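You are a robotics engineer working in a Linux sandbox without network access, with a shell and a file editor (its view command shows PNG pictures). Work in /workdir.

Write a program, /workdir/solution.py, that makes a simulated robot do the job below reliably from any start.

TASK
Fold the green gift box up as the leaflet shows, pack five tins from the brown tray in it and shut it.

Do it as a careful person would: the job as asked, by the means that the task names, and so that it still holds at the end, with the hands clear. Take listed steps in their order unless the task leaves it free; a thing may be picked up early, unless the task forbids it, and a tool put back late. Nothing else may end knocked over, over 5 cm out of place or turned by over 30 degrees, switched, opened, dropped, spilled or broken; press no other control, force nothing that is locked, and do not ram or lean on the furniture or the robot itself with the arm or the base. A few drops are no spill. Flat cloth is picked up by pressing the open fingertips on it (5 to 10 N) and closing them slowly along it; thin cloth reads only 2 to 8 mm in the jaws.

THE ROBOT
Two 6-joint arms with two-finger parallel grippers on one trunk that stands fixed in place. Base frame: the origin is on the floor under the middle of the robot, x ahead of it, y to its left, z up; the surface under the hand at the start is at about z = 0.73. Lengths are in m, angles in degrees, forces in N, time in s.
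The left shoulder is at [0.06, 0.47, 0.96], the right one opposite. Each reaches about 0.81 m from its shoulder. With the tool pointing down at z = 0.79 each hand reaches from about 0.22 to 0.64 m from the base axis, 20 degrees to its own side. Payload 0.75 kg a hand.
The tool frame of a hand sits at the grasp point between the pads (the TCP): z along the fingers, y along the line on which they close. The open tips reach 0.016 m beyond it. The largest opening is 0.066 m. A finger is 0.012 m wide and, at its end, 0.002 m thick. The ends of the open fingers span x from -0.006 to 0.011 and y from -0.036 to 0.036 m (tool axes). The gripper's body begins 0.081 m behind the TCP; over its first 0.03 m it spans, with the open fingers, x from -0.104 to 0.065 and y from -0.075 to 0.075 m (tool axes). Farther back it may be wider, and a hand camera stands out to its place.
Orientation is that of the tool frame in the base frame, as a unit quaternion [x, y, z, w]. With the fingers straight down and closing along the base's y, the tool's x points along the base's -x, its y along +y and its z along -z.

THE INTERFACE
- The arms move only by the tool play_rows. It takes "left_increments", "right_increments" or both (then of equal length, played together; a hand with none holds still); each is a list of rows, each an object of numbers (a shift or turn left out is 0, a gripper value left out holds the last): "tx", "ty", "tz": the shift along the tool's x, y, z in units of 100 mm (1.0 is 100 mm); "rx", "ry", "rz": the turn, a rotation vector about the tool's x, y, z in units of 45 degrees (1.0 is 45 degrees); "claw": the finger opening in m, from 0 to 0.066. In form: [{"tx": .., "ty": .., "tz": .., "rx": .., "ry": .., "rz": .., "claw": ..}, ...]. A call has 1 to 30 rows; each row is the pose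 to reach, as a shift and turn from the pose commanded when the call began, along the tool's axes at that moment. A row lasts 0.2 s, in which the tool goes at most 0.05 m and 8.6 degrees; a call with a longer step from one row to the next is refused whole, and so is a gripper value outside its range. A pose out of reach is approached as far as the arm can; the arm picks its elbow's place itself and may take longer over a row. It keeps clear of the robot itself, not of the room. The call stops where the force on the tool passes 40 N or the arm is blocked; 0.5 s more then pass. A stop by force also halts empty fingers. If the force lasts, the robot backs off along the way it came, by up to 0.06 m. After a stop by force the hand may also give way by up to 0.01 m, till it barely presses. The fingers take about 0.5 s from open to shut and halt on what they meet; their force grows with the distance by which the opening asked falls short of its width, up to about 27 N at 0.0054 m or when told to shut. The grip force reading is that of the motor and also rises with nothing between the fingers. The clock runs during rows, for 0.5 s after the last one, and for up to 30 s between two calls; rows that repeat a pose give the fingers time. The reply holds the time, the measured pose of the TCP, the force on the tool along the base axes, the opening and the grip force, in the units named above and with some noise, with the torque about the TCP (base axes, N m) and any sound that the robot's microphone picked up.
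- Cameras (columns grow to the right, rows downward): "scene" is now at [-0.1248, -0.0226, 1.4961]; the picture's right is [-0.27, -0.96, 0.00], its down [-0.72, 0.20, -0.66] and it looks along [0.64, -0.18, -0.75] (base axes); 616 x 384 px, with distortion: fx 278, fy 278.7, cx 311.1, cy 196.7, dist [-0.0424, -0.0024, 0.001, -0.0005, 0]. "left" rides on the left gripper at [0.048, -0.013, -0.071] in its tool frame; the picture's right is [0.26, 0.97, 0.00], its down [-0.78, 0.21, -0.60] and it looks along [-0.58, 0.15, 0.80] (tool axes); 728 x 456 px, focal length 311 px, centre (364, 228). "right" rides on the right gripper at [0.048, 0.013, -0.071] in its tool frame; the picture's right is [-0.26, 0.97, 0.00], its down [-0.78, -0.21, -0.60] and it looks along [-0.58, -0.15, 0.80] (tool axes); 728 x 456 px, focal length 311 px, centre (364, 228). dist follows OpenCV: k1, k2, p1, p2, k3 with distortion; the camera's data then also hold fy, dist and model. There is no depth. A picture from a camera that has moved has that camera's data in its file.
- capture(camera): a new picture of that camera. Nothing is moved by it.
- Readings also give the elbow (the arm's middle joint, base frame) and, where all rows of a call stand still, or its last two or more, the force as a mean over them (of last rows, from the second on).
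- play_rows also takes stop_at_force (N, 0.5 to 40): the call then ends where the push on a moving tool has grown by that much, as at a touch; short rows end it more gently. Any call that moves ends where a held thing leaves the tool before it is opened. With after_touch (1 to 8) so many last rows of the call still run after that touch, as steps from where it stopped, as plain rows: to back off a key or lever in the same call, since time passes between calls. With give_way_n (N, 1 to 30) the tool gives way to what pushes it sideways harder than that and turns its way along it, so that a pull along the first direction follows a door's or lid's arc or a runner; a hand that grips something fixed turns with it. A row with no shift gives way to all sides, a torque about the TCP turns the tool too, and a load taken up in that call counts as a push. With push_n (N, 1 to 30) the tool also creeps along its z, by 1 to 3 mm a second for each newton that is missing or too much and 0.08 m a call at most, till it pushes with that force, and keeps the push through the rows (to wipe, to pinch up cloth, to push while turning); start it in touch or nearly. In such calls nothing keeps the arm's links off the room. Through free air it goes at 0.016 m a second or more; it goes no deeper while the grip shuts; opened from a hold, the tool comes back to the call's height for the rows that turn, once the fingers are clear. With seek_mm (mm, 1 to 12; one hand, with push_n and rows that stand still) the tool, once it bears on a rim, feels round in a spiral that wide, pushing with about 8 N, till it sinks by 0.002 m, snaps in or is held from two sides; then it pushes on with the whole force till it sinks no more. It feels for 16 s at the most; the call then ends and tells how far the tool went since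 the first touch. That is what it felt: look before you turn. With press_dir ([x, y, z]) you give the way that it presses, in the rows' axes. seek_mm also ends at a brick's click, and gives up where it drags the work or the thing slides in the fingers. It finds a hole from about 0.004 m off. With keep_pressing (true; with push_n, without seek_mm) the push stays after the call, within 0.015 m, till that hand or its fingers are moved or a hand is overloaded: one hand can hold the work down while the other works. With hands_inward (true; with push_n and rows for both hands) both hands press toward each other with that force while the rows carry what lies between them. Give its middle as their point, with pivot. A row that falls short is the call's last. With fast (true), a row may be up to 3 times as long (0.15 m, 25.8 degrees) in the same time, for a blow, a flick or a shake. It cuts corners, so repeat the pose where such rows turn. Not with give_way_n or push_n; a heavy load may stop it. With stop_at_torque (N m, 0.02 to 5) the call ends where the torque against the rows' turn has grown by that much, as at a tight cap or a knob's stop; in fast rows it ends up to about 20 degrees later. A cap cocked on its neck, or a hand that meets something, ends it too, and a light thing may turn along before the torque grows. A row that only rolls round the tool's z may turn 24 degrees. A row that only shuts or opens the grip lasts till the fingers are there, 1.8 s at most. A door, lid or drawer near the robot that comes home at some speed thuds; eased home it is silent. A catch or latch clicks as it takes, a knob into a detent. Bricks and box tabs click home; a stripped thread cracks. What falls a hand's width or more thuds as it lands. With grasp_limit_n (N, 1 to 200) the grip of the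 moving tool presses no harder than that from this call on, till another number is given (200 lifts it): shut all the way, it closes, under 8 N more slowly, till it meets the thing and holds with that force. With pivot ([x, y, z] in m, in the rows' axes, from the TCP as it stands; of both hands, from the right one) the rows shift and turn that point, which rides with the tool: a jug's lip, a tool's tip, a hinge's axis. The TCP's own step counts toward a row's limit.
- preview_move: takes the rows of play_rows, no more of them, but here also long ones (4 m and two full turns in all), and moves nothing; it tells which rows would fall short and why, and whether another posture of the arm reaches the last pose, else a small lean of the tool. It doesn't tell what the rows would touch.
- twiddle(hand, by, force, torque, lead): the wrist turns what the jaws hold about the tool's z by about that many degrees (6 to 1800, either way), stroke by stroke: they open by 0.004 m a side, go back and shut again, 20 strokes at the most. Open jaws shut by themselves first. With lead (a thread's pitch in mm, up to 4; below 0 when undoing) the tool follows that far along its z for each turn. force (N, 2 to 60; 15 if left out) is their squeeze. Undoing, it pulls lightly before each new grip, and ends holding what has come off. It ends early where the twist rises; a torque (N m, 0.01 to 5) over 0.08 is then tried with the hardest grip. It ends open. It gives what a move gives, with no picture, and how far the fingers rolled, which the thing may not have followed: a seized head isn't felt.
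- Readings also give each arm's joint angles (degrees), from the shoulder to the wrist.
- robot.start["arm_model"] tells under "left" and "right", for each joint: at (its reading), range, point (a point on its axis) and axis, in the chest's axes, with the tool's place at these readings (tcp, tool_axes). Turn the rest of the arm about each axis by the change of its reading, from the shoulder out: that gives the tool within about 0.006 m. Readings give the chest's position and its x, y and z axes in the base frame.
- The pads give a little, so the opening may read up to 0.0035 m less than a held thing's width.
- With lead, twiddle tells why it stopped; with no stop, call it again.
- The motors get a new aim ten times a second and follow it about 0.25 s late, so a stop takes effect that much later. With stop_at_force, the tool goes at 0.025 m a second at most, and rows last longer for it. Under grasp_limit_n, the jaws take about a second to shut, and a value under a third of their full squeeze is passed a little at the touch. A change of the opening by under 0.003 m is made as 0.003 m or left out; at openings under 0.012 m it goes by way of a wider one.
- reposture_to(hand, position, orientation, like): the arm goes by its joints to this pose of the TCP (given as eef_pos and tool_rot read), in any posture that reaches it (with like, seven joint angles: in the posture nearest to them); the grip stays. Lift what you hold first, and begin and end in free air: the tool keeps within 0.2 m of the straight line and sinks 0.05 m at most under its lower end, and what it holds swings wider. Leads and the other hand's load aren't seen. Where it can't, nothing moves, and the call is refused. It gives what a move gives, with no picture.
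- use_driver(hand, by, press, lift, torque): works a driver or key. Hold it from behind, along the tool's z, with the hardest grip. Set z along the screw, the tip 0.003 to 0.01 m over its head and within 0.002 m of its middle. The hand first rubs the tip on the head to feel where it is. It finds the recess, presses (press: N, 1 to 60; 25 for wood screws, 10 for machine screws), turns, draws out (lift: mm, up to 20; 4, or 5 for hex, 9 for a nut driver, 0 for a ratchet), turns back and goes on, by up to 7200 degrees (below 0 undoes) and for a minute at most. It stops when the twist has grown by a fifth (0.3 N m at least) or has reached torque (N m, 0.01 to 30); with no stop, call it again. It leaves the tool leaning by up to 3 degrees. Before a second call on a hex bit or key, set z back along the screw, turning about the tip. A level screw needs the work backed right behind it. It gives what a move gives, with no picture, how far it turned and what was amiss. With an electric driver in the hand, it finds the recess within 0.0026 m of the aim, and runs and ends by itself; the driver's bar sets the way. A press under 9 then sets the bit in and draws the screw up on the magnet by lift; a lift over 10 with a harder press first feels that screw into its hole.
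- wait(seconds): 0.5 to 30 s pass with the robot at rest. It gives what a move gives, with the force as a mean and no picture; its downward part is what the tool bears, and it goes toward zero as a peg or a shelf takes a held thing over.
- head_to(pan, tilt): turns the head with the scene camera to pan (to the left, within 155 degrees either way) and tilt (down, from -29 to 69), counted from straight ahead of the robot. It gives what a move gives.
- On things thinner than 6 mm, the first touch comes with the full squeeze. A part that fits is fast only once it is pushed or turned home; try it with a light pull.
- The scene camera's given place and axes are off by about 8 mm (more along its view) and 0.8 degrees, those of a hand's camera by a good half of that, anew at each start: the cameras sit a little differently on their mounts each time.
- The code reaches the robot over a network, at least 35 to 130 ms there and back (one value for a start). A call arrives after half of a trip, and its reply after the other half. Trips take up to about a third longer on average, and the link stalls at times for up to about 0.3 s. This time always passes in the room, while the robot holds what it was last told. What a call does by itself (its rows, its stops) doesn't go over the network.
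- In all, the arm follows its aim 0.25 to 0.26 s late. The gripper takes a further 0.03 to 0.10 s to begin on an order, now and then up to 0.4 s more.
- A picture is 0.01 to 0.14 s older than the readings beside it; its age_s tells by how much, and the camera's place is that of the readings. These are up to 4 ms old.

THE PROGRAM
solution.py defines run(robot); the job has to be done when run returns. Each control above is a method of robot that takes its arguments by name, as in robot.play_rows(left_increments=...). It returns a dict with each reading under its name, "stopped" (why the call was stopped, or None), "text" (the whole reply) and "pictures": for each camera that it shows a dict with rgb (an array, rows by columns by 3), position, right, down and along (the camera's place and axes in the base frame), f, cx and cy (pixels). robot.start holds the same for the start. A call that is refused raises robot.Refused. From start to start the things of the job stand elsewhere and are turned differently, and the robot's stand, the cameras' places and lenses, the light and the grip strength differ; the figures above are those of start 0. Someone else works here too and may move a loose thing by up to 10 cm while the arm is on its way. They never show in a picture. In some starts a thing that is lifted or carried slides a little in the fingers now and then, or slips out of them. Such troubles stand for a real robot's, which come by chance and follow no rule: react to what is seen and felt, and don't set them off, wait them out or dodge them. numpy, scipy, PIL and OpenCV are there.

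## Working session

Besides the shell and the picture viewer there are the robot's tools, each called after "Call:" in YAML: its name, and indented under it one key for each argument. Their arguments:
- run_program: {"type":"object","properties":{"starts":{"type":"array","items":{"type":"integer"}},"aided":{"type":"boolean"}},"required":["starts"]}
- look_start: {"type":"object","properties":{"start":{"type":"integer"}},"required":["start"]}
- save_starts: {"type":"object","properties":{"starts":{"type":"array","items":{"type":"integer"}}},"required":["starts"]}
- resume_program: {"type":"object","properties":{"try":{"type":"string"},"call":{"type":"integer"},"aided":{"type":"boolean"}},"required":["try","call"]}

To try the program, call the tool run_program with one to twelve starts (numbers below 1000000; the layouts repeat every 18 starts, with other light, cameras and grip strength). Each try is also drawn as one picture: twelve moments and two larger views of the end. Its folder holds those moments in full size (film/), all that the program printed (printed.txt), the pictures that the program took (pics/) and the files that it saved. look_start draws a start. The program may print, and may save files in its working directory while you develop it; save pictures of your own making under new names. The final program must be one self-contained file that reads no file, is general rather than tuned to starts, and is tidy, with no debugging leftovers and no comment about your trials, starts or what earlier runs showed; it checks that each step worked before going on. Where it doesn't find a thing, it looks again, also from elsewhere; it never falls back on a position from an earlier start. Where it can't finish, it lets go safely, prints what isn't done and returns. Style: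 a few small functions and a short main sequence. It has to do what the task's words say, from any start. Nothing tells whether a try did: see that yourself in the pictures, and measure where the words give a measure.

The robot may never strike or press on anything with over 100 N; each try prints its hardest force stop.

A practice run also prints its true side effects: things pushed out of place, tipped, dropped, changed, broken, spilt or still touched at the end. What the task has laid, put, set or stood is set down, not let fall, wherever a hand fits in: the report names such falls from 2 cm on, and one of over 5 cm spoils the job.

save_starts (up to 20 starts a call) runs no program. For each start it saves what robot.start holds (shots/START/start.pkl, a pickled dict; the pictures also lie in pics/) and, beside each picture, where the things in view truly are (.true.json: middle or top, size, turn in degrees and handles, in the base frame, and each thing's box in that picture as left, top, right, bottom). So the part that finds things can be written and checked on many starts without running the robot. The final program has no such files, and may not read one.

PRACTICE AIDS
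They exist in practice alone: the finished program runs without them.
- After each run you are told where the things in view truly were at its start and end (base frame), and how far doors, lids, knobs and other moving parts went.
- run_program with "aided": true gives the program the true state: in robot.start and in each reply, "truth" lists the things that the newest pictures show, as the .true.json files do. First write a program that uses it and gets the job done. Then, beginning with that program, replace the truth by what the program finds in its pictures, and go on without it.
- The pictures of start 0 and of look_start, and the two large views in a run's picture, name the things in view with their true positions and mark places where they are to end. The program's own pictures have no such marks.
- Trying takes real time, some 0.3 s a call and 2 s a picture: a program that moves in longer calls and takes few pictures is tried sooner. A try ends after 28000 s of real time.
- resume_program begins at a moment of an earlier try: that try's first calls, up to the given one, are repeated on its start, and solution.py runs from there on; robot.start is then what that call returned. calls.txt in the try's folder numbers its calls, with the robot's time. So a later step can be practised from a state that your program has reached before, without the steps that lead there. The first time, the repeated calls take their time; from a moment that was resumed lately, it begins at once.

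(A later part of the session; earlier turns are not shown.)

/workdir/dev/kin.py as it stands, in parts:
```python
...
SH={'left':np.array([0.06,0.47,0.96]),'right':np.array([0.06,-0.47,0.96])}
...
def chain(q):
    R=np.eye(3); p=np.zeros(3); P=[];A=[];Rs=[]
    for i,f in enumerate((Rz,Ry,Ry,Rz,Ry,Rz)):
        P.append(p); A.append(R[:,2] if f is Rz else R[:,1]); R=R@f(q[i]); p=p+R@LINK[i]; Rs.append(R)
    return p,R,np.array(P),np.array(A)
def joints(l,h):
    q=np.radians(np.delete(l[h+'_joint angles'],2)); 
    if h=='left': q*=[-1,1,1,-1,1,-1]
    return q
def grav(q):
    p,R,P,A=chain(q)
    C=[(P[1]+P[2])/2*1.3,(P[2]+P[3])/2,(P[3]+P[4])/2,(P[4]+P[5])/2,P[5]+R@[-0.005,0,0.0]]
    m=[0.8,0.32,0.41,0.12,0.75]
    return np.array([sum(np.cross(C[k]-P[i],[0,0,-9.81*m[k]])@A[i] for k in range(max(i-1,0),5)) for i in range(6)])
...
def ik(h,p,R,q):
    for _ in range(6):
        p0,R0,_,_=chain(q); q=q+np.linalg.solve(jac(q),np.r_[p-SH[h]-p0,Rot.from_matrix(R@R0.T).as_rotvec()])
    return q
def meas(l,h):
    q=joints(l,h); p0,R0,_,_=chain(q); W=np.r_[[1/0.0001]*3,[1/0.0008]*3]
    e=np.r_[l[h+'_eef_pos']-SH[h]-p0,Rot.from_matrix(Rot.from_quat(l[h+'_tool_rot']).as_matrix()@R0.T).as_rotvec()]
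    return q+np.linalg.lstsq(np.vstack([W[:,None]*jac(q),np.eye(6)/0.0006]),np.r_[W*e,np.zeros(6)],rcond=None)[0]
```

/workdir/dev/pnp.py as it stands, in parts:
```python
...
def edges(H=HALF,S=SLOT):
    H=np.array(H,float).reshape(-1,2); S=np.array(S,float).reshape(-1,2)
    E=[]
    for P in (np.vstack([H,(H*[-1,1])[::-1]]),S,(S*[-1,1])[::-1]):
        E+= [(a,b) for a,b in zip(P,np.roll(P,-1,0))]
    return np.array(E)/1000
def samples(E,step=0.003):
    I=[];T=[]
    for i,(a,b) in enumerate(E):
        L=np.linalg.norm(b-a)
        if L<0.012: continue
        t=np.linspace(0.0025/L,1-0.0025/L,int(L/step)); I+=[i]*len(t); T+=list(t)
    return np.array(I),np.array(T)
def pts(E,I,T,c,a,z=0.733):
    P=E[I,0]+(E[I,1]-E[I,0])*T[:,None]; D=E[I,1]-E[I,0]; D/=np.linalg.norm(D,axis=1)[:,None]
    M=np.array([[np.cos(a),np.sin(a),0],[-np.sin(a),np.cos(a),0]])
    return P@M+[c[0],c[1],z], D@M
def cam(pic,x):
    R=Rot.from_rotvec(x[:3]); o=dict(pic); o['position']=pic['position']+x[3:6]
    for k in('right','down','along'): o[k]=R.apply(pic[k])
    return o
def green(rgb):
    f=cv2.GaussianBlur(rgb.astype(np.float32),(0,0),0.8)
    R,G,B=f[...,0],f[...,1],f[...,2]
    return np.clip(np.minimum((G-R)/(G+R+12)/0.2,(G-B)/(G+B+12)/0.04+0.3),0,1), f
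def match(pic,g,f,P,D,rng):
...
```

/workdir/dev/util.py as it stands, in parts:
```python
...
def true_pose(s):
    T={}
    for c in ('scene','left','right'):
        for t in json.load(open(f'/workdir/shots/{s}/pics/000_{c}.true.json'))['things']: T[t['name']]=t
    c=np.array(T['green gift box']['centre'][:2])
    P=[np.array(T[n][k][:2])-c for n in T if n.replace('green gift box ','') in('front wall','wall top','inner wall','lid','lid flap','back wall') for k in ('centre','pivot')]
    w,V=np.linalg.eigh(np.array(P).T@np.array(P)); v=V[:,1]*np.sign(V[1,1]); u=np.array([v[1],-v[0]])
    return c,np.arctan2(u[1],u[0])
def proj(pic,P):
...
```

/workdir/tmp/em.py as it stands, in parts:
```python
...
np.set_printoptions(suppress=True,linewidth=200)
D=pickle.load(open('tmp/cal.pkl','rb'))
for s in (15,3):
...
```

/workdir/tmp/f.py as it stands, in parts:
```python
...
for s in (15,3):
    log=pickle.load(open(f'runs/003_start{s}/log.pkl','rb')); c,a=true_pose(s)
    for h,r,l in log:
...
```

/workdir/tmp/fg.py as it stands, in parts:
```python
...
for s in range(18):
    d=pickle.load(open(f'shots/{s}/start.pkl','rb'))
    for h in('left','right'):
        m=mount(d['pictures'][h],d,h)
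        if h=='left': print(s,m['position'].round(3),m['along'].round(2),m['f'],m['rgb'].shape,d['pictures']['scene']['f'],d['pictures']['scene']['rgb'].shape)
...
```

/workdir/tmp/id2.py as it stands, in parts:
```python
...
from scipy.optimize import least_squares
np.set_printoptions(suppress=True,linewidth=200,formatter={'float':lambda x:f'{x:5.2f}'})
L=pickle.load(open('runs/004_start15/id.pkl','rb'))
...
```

View /workdir/tmp/a.png

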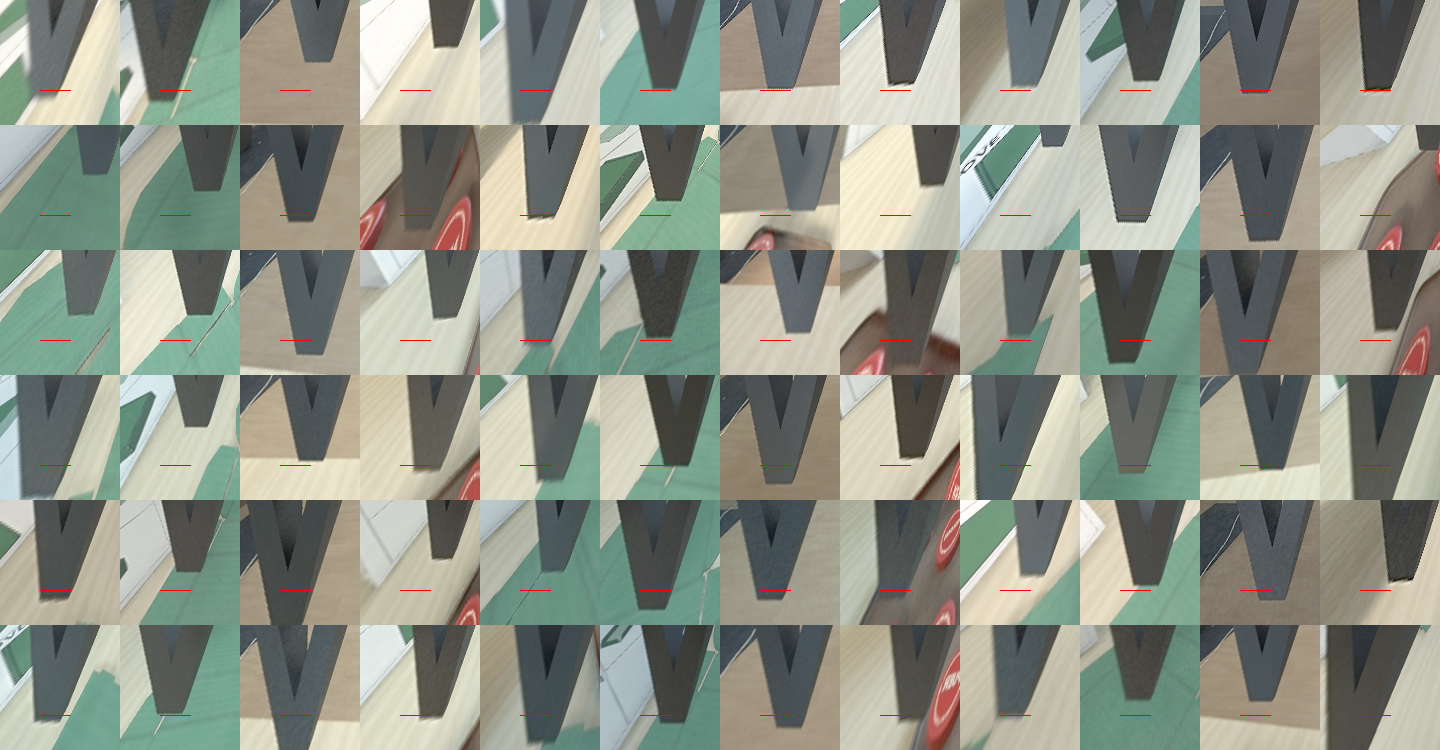

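```bash
cd /workdir && cat > tmp/cal2.py <<'E'
import sys; sys.path.insert(0,'dev')
from pnp import *
from kin import *
np.set_printoptions(suppress=True,linewidth=200,formatter={'float':lambda x:f'{x:5.2f}'})
d2=np.radians(1)
def mount(pic,l,h):
    R=Rot.from_quat(l[h+'_tool_rot']).inv()
    return R.apply(pic['position']-l[h+'_eef_pos']),R.apply([pic[k] for k in('right','down','along')]).T
D=pickle.load(open('tmp/cal.pkl','rb'))
LOG={s:pickle.load(open(f'runs/003_start{s}/log.pkl','rb')) for s in(15,3)}
SIG=np.r_[[2*d2]*6,[.5*d2]*3,[.004]*3,[1*d2]*3,[.015]*3,np.array([0,.25,.3,1.4,1.4,10])*d2*.5,[0.002]*3,np.array([0,1,1,1,1,1])*d2*.3]
def camera(z,q,h,M,tool=False):
    z=z*SIG; tau=G[q.tobytes()]
    p,R,P,_=chain(q+z[:6]+z[18:24]*tau+z[27:33]*np.tanh(tau/0.05))
    p=p+(P[2]-P[1])/0.3*z[24]+(P[4]-P[2])/0.3*z[25]
    B=Rot.from_rotvec(z[12:15]).as_matrix(); p=B@p+z[15:18]+SH[h]; R=B@R
    if tool: p=np.zeros(3);R=np.eye(3)
    C=R@Rot.from_rotvec(z[6:9]).as_matrix()@M[1]
    return dict(position=p+R@(M[0]+z[9:12]),right=C[:,0],down=C[:,1],along=C[:,2],f=310.8,cx=364.,cy=228.)
G={}; OUT=[]
for s in (15,3):
  for h in('left','right'):
    V=[(r['pictures'][h],l) for c,r,l in LOG[s] if c==h]; ms=[d[5] for d in D if d[:2]==(s,h)]
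    Ms=[mount(p,l,h) for p,l in V]; M=(np.mean([m[0] for m in Ms],0),Rot.from_matrix([m[1] for m in Ms]).mean().as_matrix())
    if s==15: print((M[0]*1000),Rot.from_matrix(M[1]).as_euler('ZYZ',degrees=True),Rot.from_matrix(M[1]).as_rotvec()*100)
    Q=[ik(h,p['position']-np.array([p[k] for k in('right','down','along')]).T@M[1].T@M[0],Rot.from_matrix(np.array([p[k] for k in('right','down','along')]).T@M[1].T).as_matrix(),joints(l,h)) for p,l in V]
    for q in Q: G[q.tobytes()]=grav(q)
    E=edges(); I,T=samples(E); P,Dr=pts(E,I,T,*true_pose(s)); gf=[green(p['rgb']) for p,l in V]
    obs=[(pts(E,m['I'],m['T'],*true_pose(s))[0],m['q'],m['n']) for m in ms]
    def res(z): return [((proj(camera(z,q,h,M),o[0])-o[1])*o[2]).sum(1) for q,o in zip(Q,obs)]
    z=np.zeros(33)
    def solve(z,on,fs):
        m=np.zeros(33); m[on]=1; z=z*m
        for it in range(4):
            r=np.concatenate(res(z)); J=np.array([(np.concatenate(res(z+1e-4*e))-r)/1e-4 if e@m else r*0 for e in np.eye(33)]).T
            w=1/(1+(r/fs)**2); z=z-np.linalg.solve((J.T*w)@J+np.eye(33),(J.T*w)@r+z)
        return z
    for rng in (15,8,4):
        z=solve(z,np.r_[0:33],rng/6); obs=[]
        for q,(g,f) in zip(Q,gf):
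            ok,qq,n=match(camera(z,q,h,M),g,f,P,Dr,rng); obs.append((P[ok],qq[ok],n[ok]))
    for name,on in (('baseT',np.r_[0:12,15:18]),('base',np.r_[0:18]),('baseT flex',np.r_[0:12,15:24]),('baseT flex lash',np.r_[0:12,15:24,27:33]),('base flex',np.r_[0:24]),('all',np.r_[0:33])):
        zz=solve(z,on,0.5); rr=res(zz); print(s,h,name,np.median(abs(np.concatenate(rr))).round(3),max(np.median(abs(r)) for r in rr).round(2))
    y=zz*SIG; print('  off',y[:6]/d2,'cam',y[6:9]/d2,y[9:12]*1e3,'base',y[12:15]/d2,y[15:18]*1e3,'\n  flex',y[18:24]/d2,'len',y[24:26]*1e3,'lash',y[27:]/d2)
    OUT.append((s,h,camera(zz,Q[0],h,M,True)))
pickle.dump(OUT,open('tmp/mounts.pkl','wb'))
E
time python3 tmp/cal2.py
```

```text
[47.77 -12.73 -70.97] [165.27 36.64 -89.98] [-54.36 -41.90 126.63]
15 left baseT 0.139 0.22
15 left base 0.123 0.22
15 left baseT flex 0.124 0.21
15 left baseT flex lash 0.123 0.21
15 left base flex 0.115 0.19
15 left all 0.105 0.16
  off [ 0.34  0.33 -0.02 -1.60 -0.25 -3.07] cam [ 0.00  0.19 -0.19] [ 4.70 -1.14 -0.20] base [-0.18 -0.36  0.08] [ 1.30  0.61  1.38] 
  flex [ 0.00  0.00  0.06  0.06  0.11 -1.06] len [-1.48 -0.40] lash [ 0.00  0.01 -0.00  0.01  0.00 -0.05]
[47.95 12.93 -70.41] [-165.03 36.64 -90.04] [-44.75 -58.34 176.07]
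15 right baseT 0.15 0.29
15 right base 0.146 0.31
15 right baseT flex 0.136 0.29
15 right baseT flex lash 0.137 0.32
15 right base flex 0.135 0.32
15 right all 0.131 0.37
  off [-0.59  0.35  0.05  1.97 -0.80 -0.89] cam [-0.21  0.23 -0.03] [ 1.38 -1.94 -11.08] base [ 0.42 -0.31 -0.15] [-1.29  0.03  0.33] 
  flex [ 0.00  0.00  0.07  0.19  0.09 -0.06] len [-1.61 -0.77] lash [ 0.00  0.01  0.00 -0.01 -0.13 -0.07]
3 left baseT 0.164 0.29
3 left base 0.126 0.27
3 left baseT flex 0.136 0.33
3 left baseT flex lash 0.134 0.34
3 left base flex 0.127 0.23
3 left all 0.107 0.26
  off [-0.32 -0.68  0.56  1.80  1.90 -2.14] cam [-0.41 -0.16 -0.10] [-10.54 -0.10 10.33] base [ 0.27  0.54 -0.08] [ 8.22 -4.19 -0.85] 
  flex [ 0.00 -0.00 -0.06 -0.25 -0.21 -1.06] len [-1.59 -1.36] lash [ 0.00 -0.02  0.01  0.00  0.02 -0.09]
3 right baseT 0.15 0.45
3 right base 0.13 0.25
3 right baseT flex 0.144 0.42
3 right baseT flex lash 0.141 0.44
3 right base flex 0.119 0.25
3 right all 0.106 0.2
  off [ 1.02 -0.07  0.73 -3.68 -1.30 -5.07] cam [-0.38 -0.05 -0.32] [ 0.87  0.26 -3.79] base [ 0.08 -0.39  0.26] [ 0.64  4.02  0.81] 
  flex [ 0.00  0.02  0.03  0.27  0.05 -0.93] len [-2.00 -0.70] lash [ 0.00 -0.00  0.02 -0.01 -0.07 -0.01]
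real	0m9.096s
user	0m16.306s
sys	0m0.452s
```

```bash
cd /workdir && cat > tmp/fg2.py <<'E'
import sys; sys.path.insert(0,'dev')
from pnp import *
np.set_printoptions(suppress=True,linewidth=200,formatter={'float':lambda x:f'{x:6.3f}'})
M=pickle.load(open('tmp/mounts.pkl','rb'))
LOG={s:pickle.load(open(f'runs/003_start{s}/log.pkl','rb')) for s in(15,3)}
V=[]
for k,(s,h,c) in enumerate(M):
    L=[(r['pictures'][h]['rgb'][...,1].astype(np.float32),l[h+'_width']) for cc,r,l in LOG[s] if cc==h]
    print([w for _,w in L][13:])
    V+=[(k,np.mean([a for a,_ in L[:15]],0),0.0659),(k,)+L[15],(k,)+L[16]]
def model(p,w):
    xa,xb,ka,ga,kb,gb,t0,w0=p; P=[];D=[]
    for sg in(1,-1):
        y=w*500+w0
        for a,b,t in (([xa-ka*40,y+ga*40,-24],[xa,y,16],np.linspace(0,.94,14)),([xa,y,16],[xb,y,16],np.linspace(.2,.8,8)),([xb,y+t0,16],[xb+kb*30,y+t0+gb*30,-14],np.linspace(.06,1,14))):
            a,b=np.array(a)*[1,sg,1],np.array(b)*[1,sg,1]; P+=list(a+(b-a)*t[:,None]); D+=[-sg*(b-a)/np.linalg.norm(b-a)]*len(t)
    return np.array(P)/1000,np.array(D)
p0=np.array([-4,6.5,0.19,0.04,0.28,0.25,1.0,0]); z=np.r_[p0,np.zeros(24)]
for rng in (20,14,10,6,4,3,3):
    obs=[]
    for k,im,w in V:
        c=cam(M[k][2],z[8+6*k:14+6*k]/1000); P,D=model(z[:8],w)
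        q=proj(c,P); t=proj(c,P+D*1e-4)-q; t/=np.linalg.norm(t,axis=1)[:,None]; n=np.stack([-t[:,1],t[:,0]],1)
        s=np.arange(-rng-2,rng+2.1,.5); X=q[:,None]+n[:,None]*s[None,:,None]-.5
        pr=map_coordinates(cv2.GaussianBlur(im,(0,0),.8),[X[...,1],X[...,0]],order=1,mode='nearest'); d=np.diff(pr,axis=1); d=(d*np.sign(d.sum())).clip(0)**2; sm=(s[1:]+s[:-1])/2
        wv=d*(abs(sm[None]-sm[d.argmax(1)][:,None])<2.1); obs.append((q+n*((wv*sm).sum(1)/(wv.sum(1)+1e-9)+.2)[:,None],n))
    def r(z): return np.concatenate([((proj(cam(M[k][2],z[8+6*k:14+6*k]/1000),model(z[:8],w)[0])-o[0])*o[1]).sum(1) for (k,im,w),o in zip(V,obs)]+[z[8:]/np.tile([6,6,10,2,2,3],4),(z[:8]-p0)/[3,3,.1,.1,.1,.1,1,1]*.3*rng/3])
    z=least_squares(r,z,loss='soft_l1',f_scale=rng/8).x; print(z[:8],np.median(abs(r(z))))
print(z[8:].reshape(4,6))
E
time python3 tmp/fg2.py; python3 - <<'E'
from PIL import Image
P='runs/004_start15/pics/'
import os; os.chdir('/workdir')
M=Image.new('RGB',(1500,620))
for i,f in enumerate(('161','147','164')):
    im=Image.open(P+f+'_right.png').rotate(180).crop((250,200,456,456)).resize((500,620),Image.LANCZOS).point(lambda v:255*(v/255)**.6); M.paste(im,(500*i,0))
M.save('tmp/a.jpg')
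E
```

```text
[0.066, 0.066, 0.04, 0.02, 0.0]
[0.066, 0.066, 0.04, 0.02, 0.0]
[0.066, 0.066, 0.04, 0.02, 0.0]
[0.066, 0.066, 0.04, 0.02, 0.0]
[-3.143  7.129  0.327  0.091  0.228  0.359  1.782 -0.012] 0.19074974959538982
[-2.670  7.347  0.355  0.100  0.206  0.422  1.877 -0.026] 0.18516984603328723
[-2.398  7.577  0.359  0.101  0.203  0.434  2.013 -0.071] 0.166852373109951
[-2.139  7.815  0.359  0.101  0.201  0.436  2.073 -0.114] 0.12189014213102001
[-2.022  7.913  0.359  0.101  0.201  0.437  2.117 -0.138] 0.10218469665080732
[-1.961  7.953  0.360  0.101  0.201  0.438  2.140 -0.152] 0.09469388914153866
[-1.962  7.952  0.360  0.101  0.201  0.438  2.139 -0.151] 0.09472412948094278
[[-0.015  0.298 -6.623  0.095 -0.092  0.098]
 [-0.050 -0.148  0.608 -0.128 -0.101  0.034]
 [-0.869 -0.982 -6.366 -0.028  0.185  1.922]
 [-0.299  0.800 10.537 -0.066  0.724 -0.123]]
real	0m5.344s
user	0m6.305s
sys	0m0.476s
```

View /workdir/tmp/a.jpg

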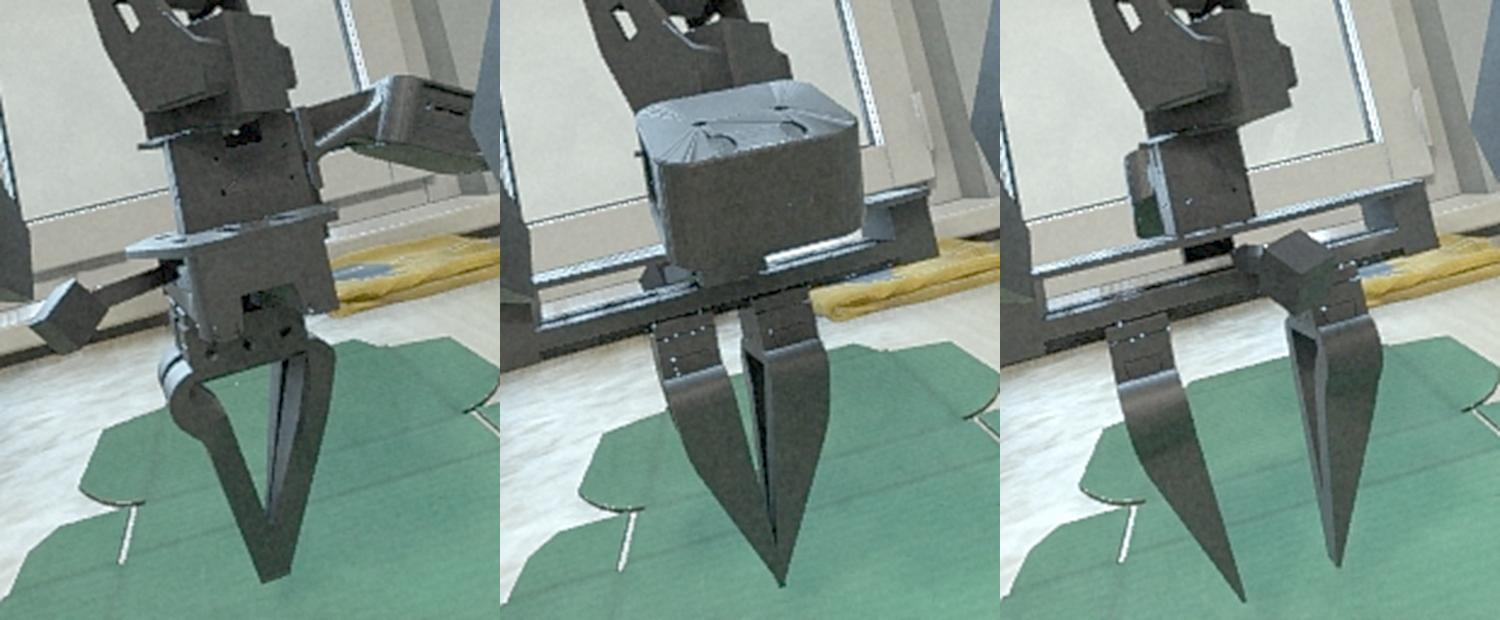

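```bash
cd /workdir && cat > tmp/top.py <<'E'
import sys; sys.path.insert(0,'dev')
from util import *
T=[]
for s in range(18):
    pic=pickle.load(open(f'shots/{s}/start.pkl','rb'))['pictures']['scene']
    Y,X=np.meshgrid(np.arange(0.75,-0.45,-0.0025),np.arange(0.75,0.12,-0.0025))
    q=proj(pic,np.stack([X,Y,X*0+0.73],-1)).astype(np.float32)-.5
    im=cv2.remap(pic['rgb'],q[...,0],q[...,1],cv2.INTER_LINEAR)
    for x in np.arange(0.2,0.75,0.1):
        for y in np.arange(-0.4,0.75,0.1): cv2.circle(im,(int((0.75-y)/0.0025),int((0.75-x)/0.0025)),2 if abs(y)<0.01 or abs(x-.5)<.01 else 1,(255,0,255),-1)
    cv2.putText(im,str(s),(5,20),0,0.7,(255,255,0),2); T.append(im)
cv2.imwrite('tmp/a.jpg',np.vstack([np.hstack(T[i:i+3]) for i in range(0,18,3)])[...,::-1])
E
python3 tmp/top.py
```

```text
(no output)
```

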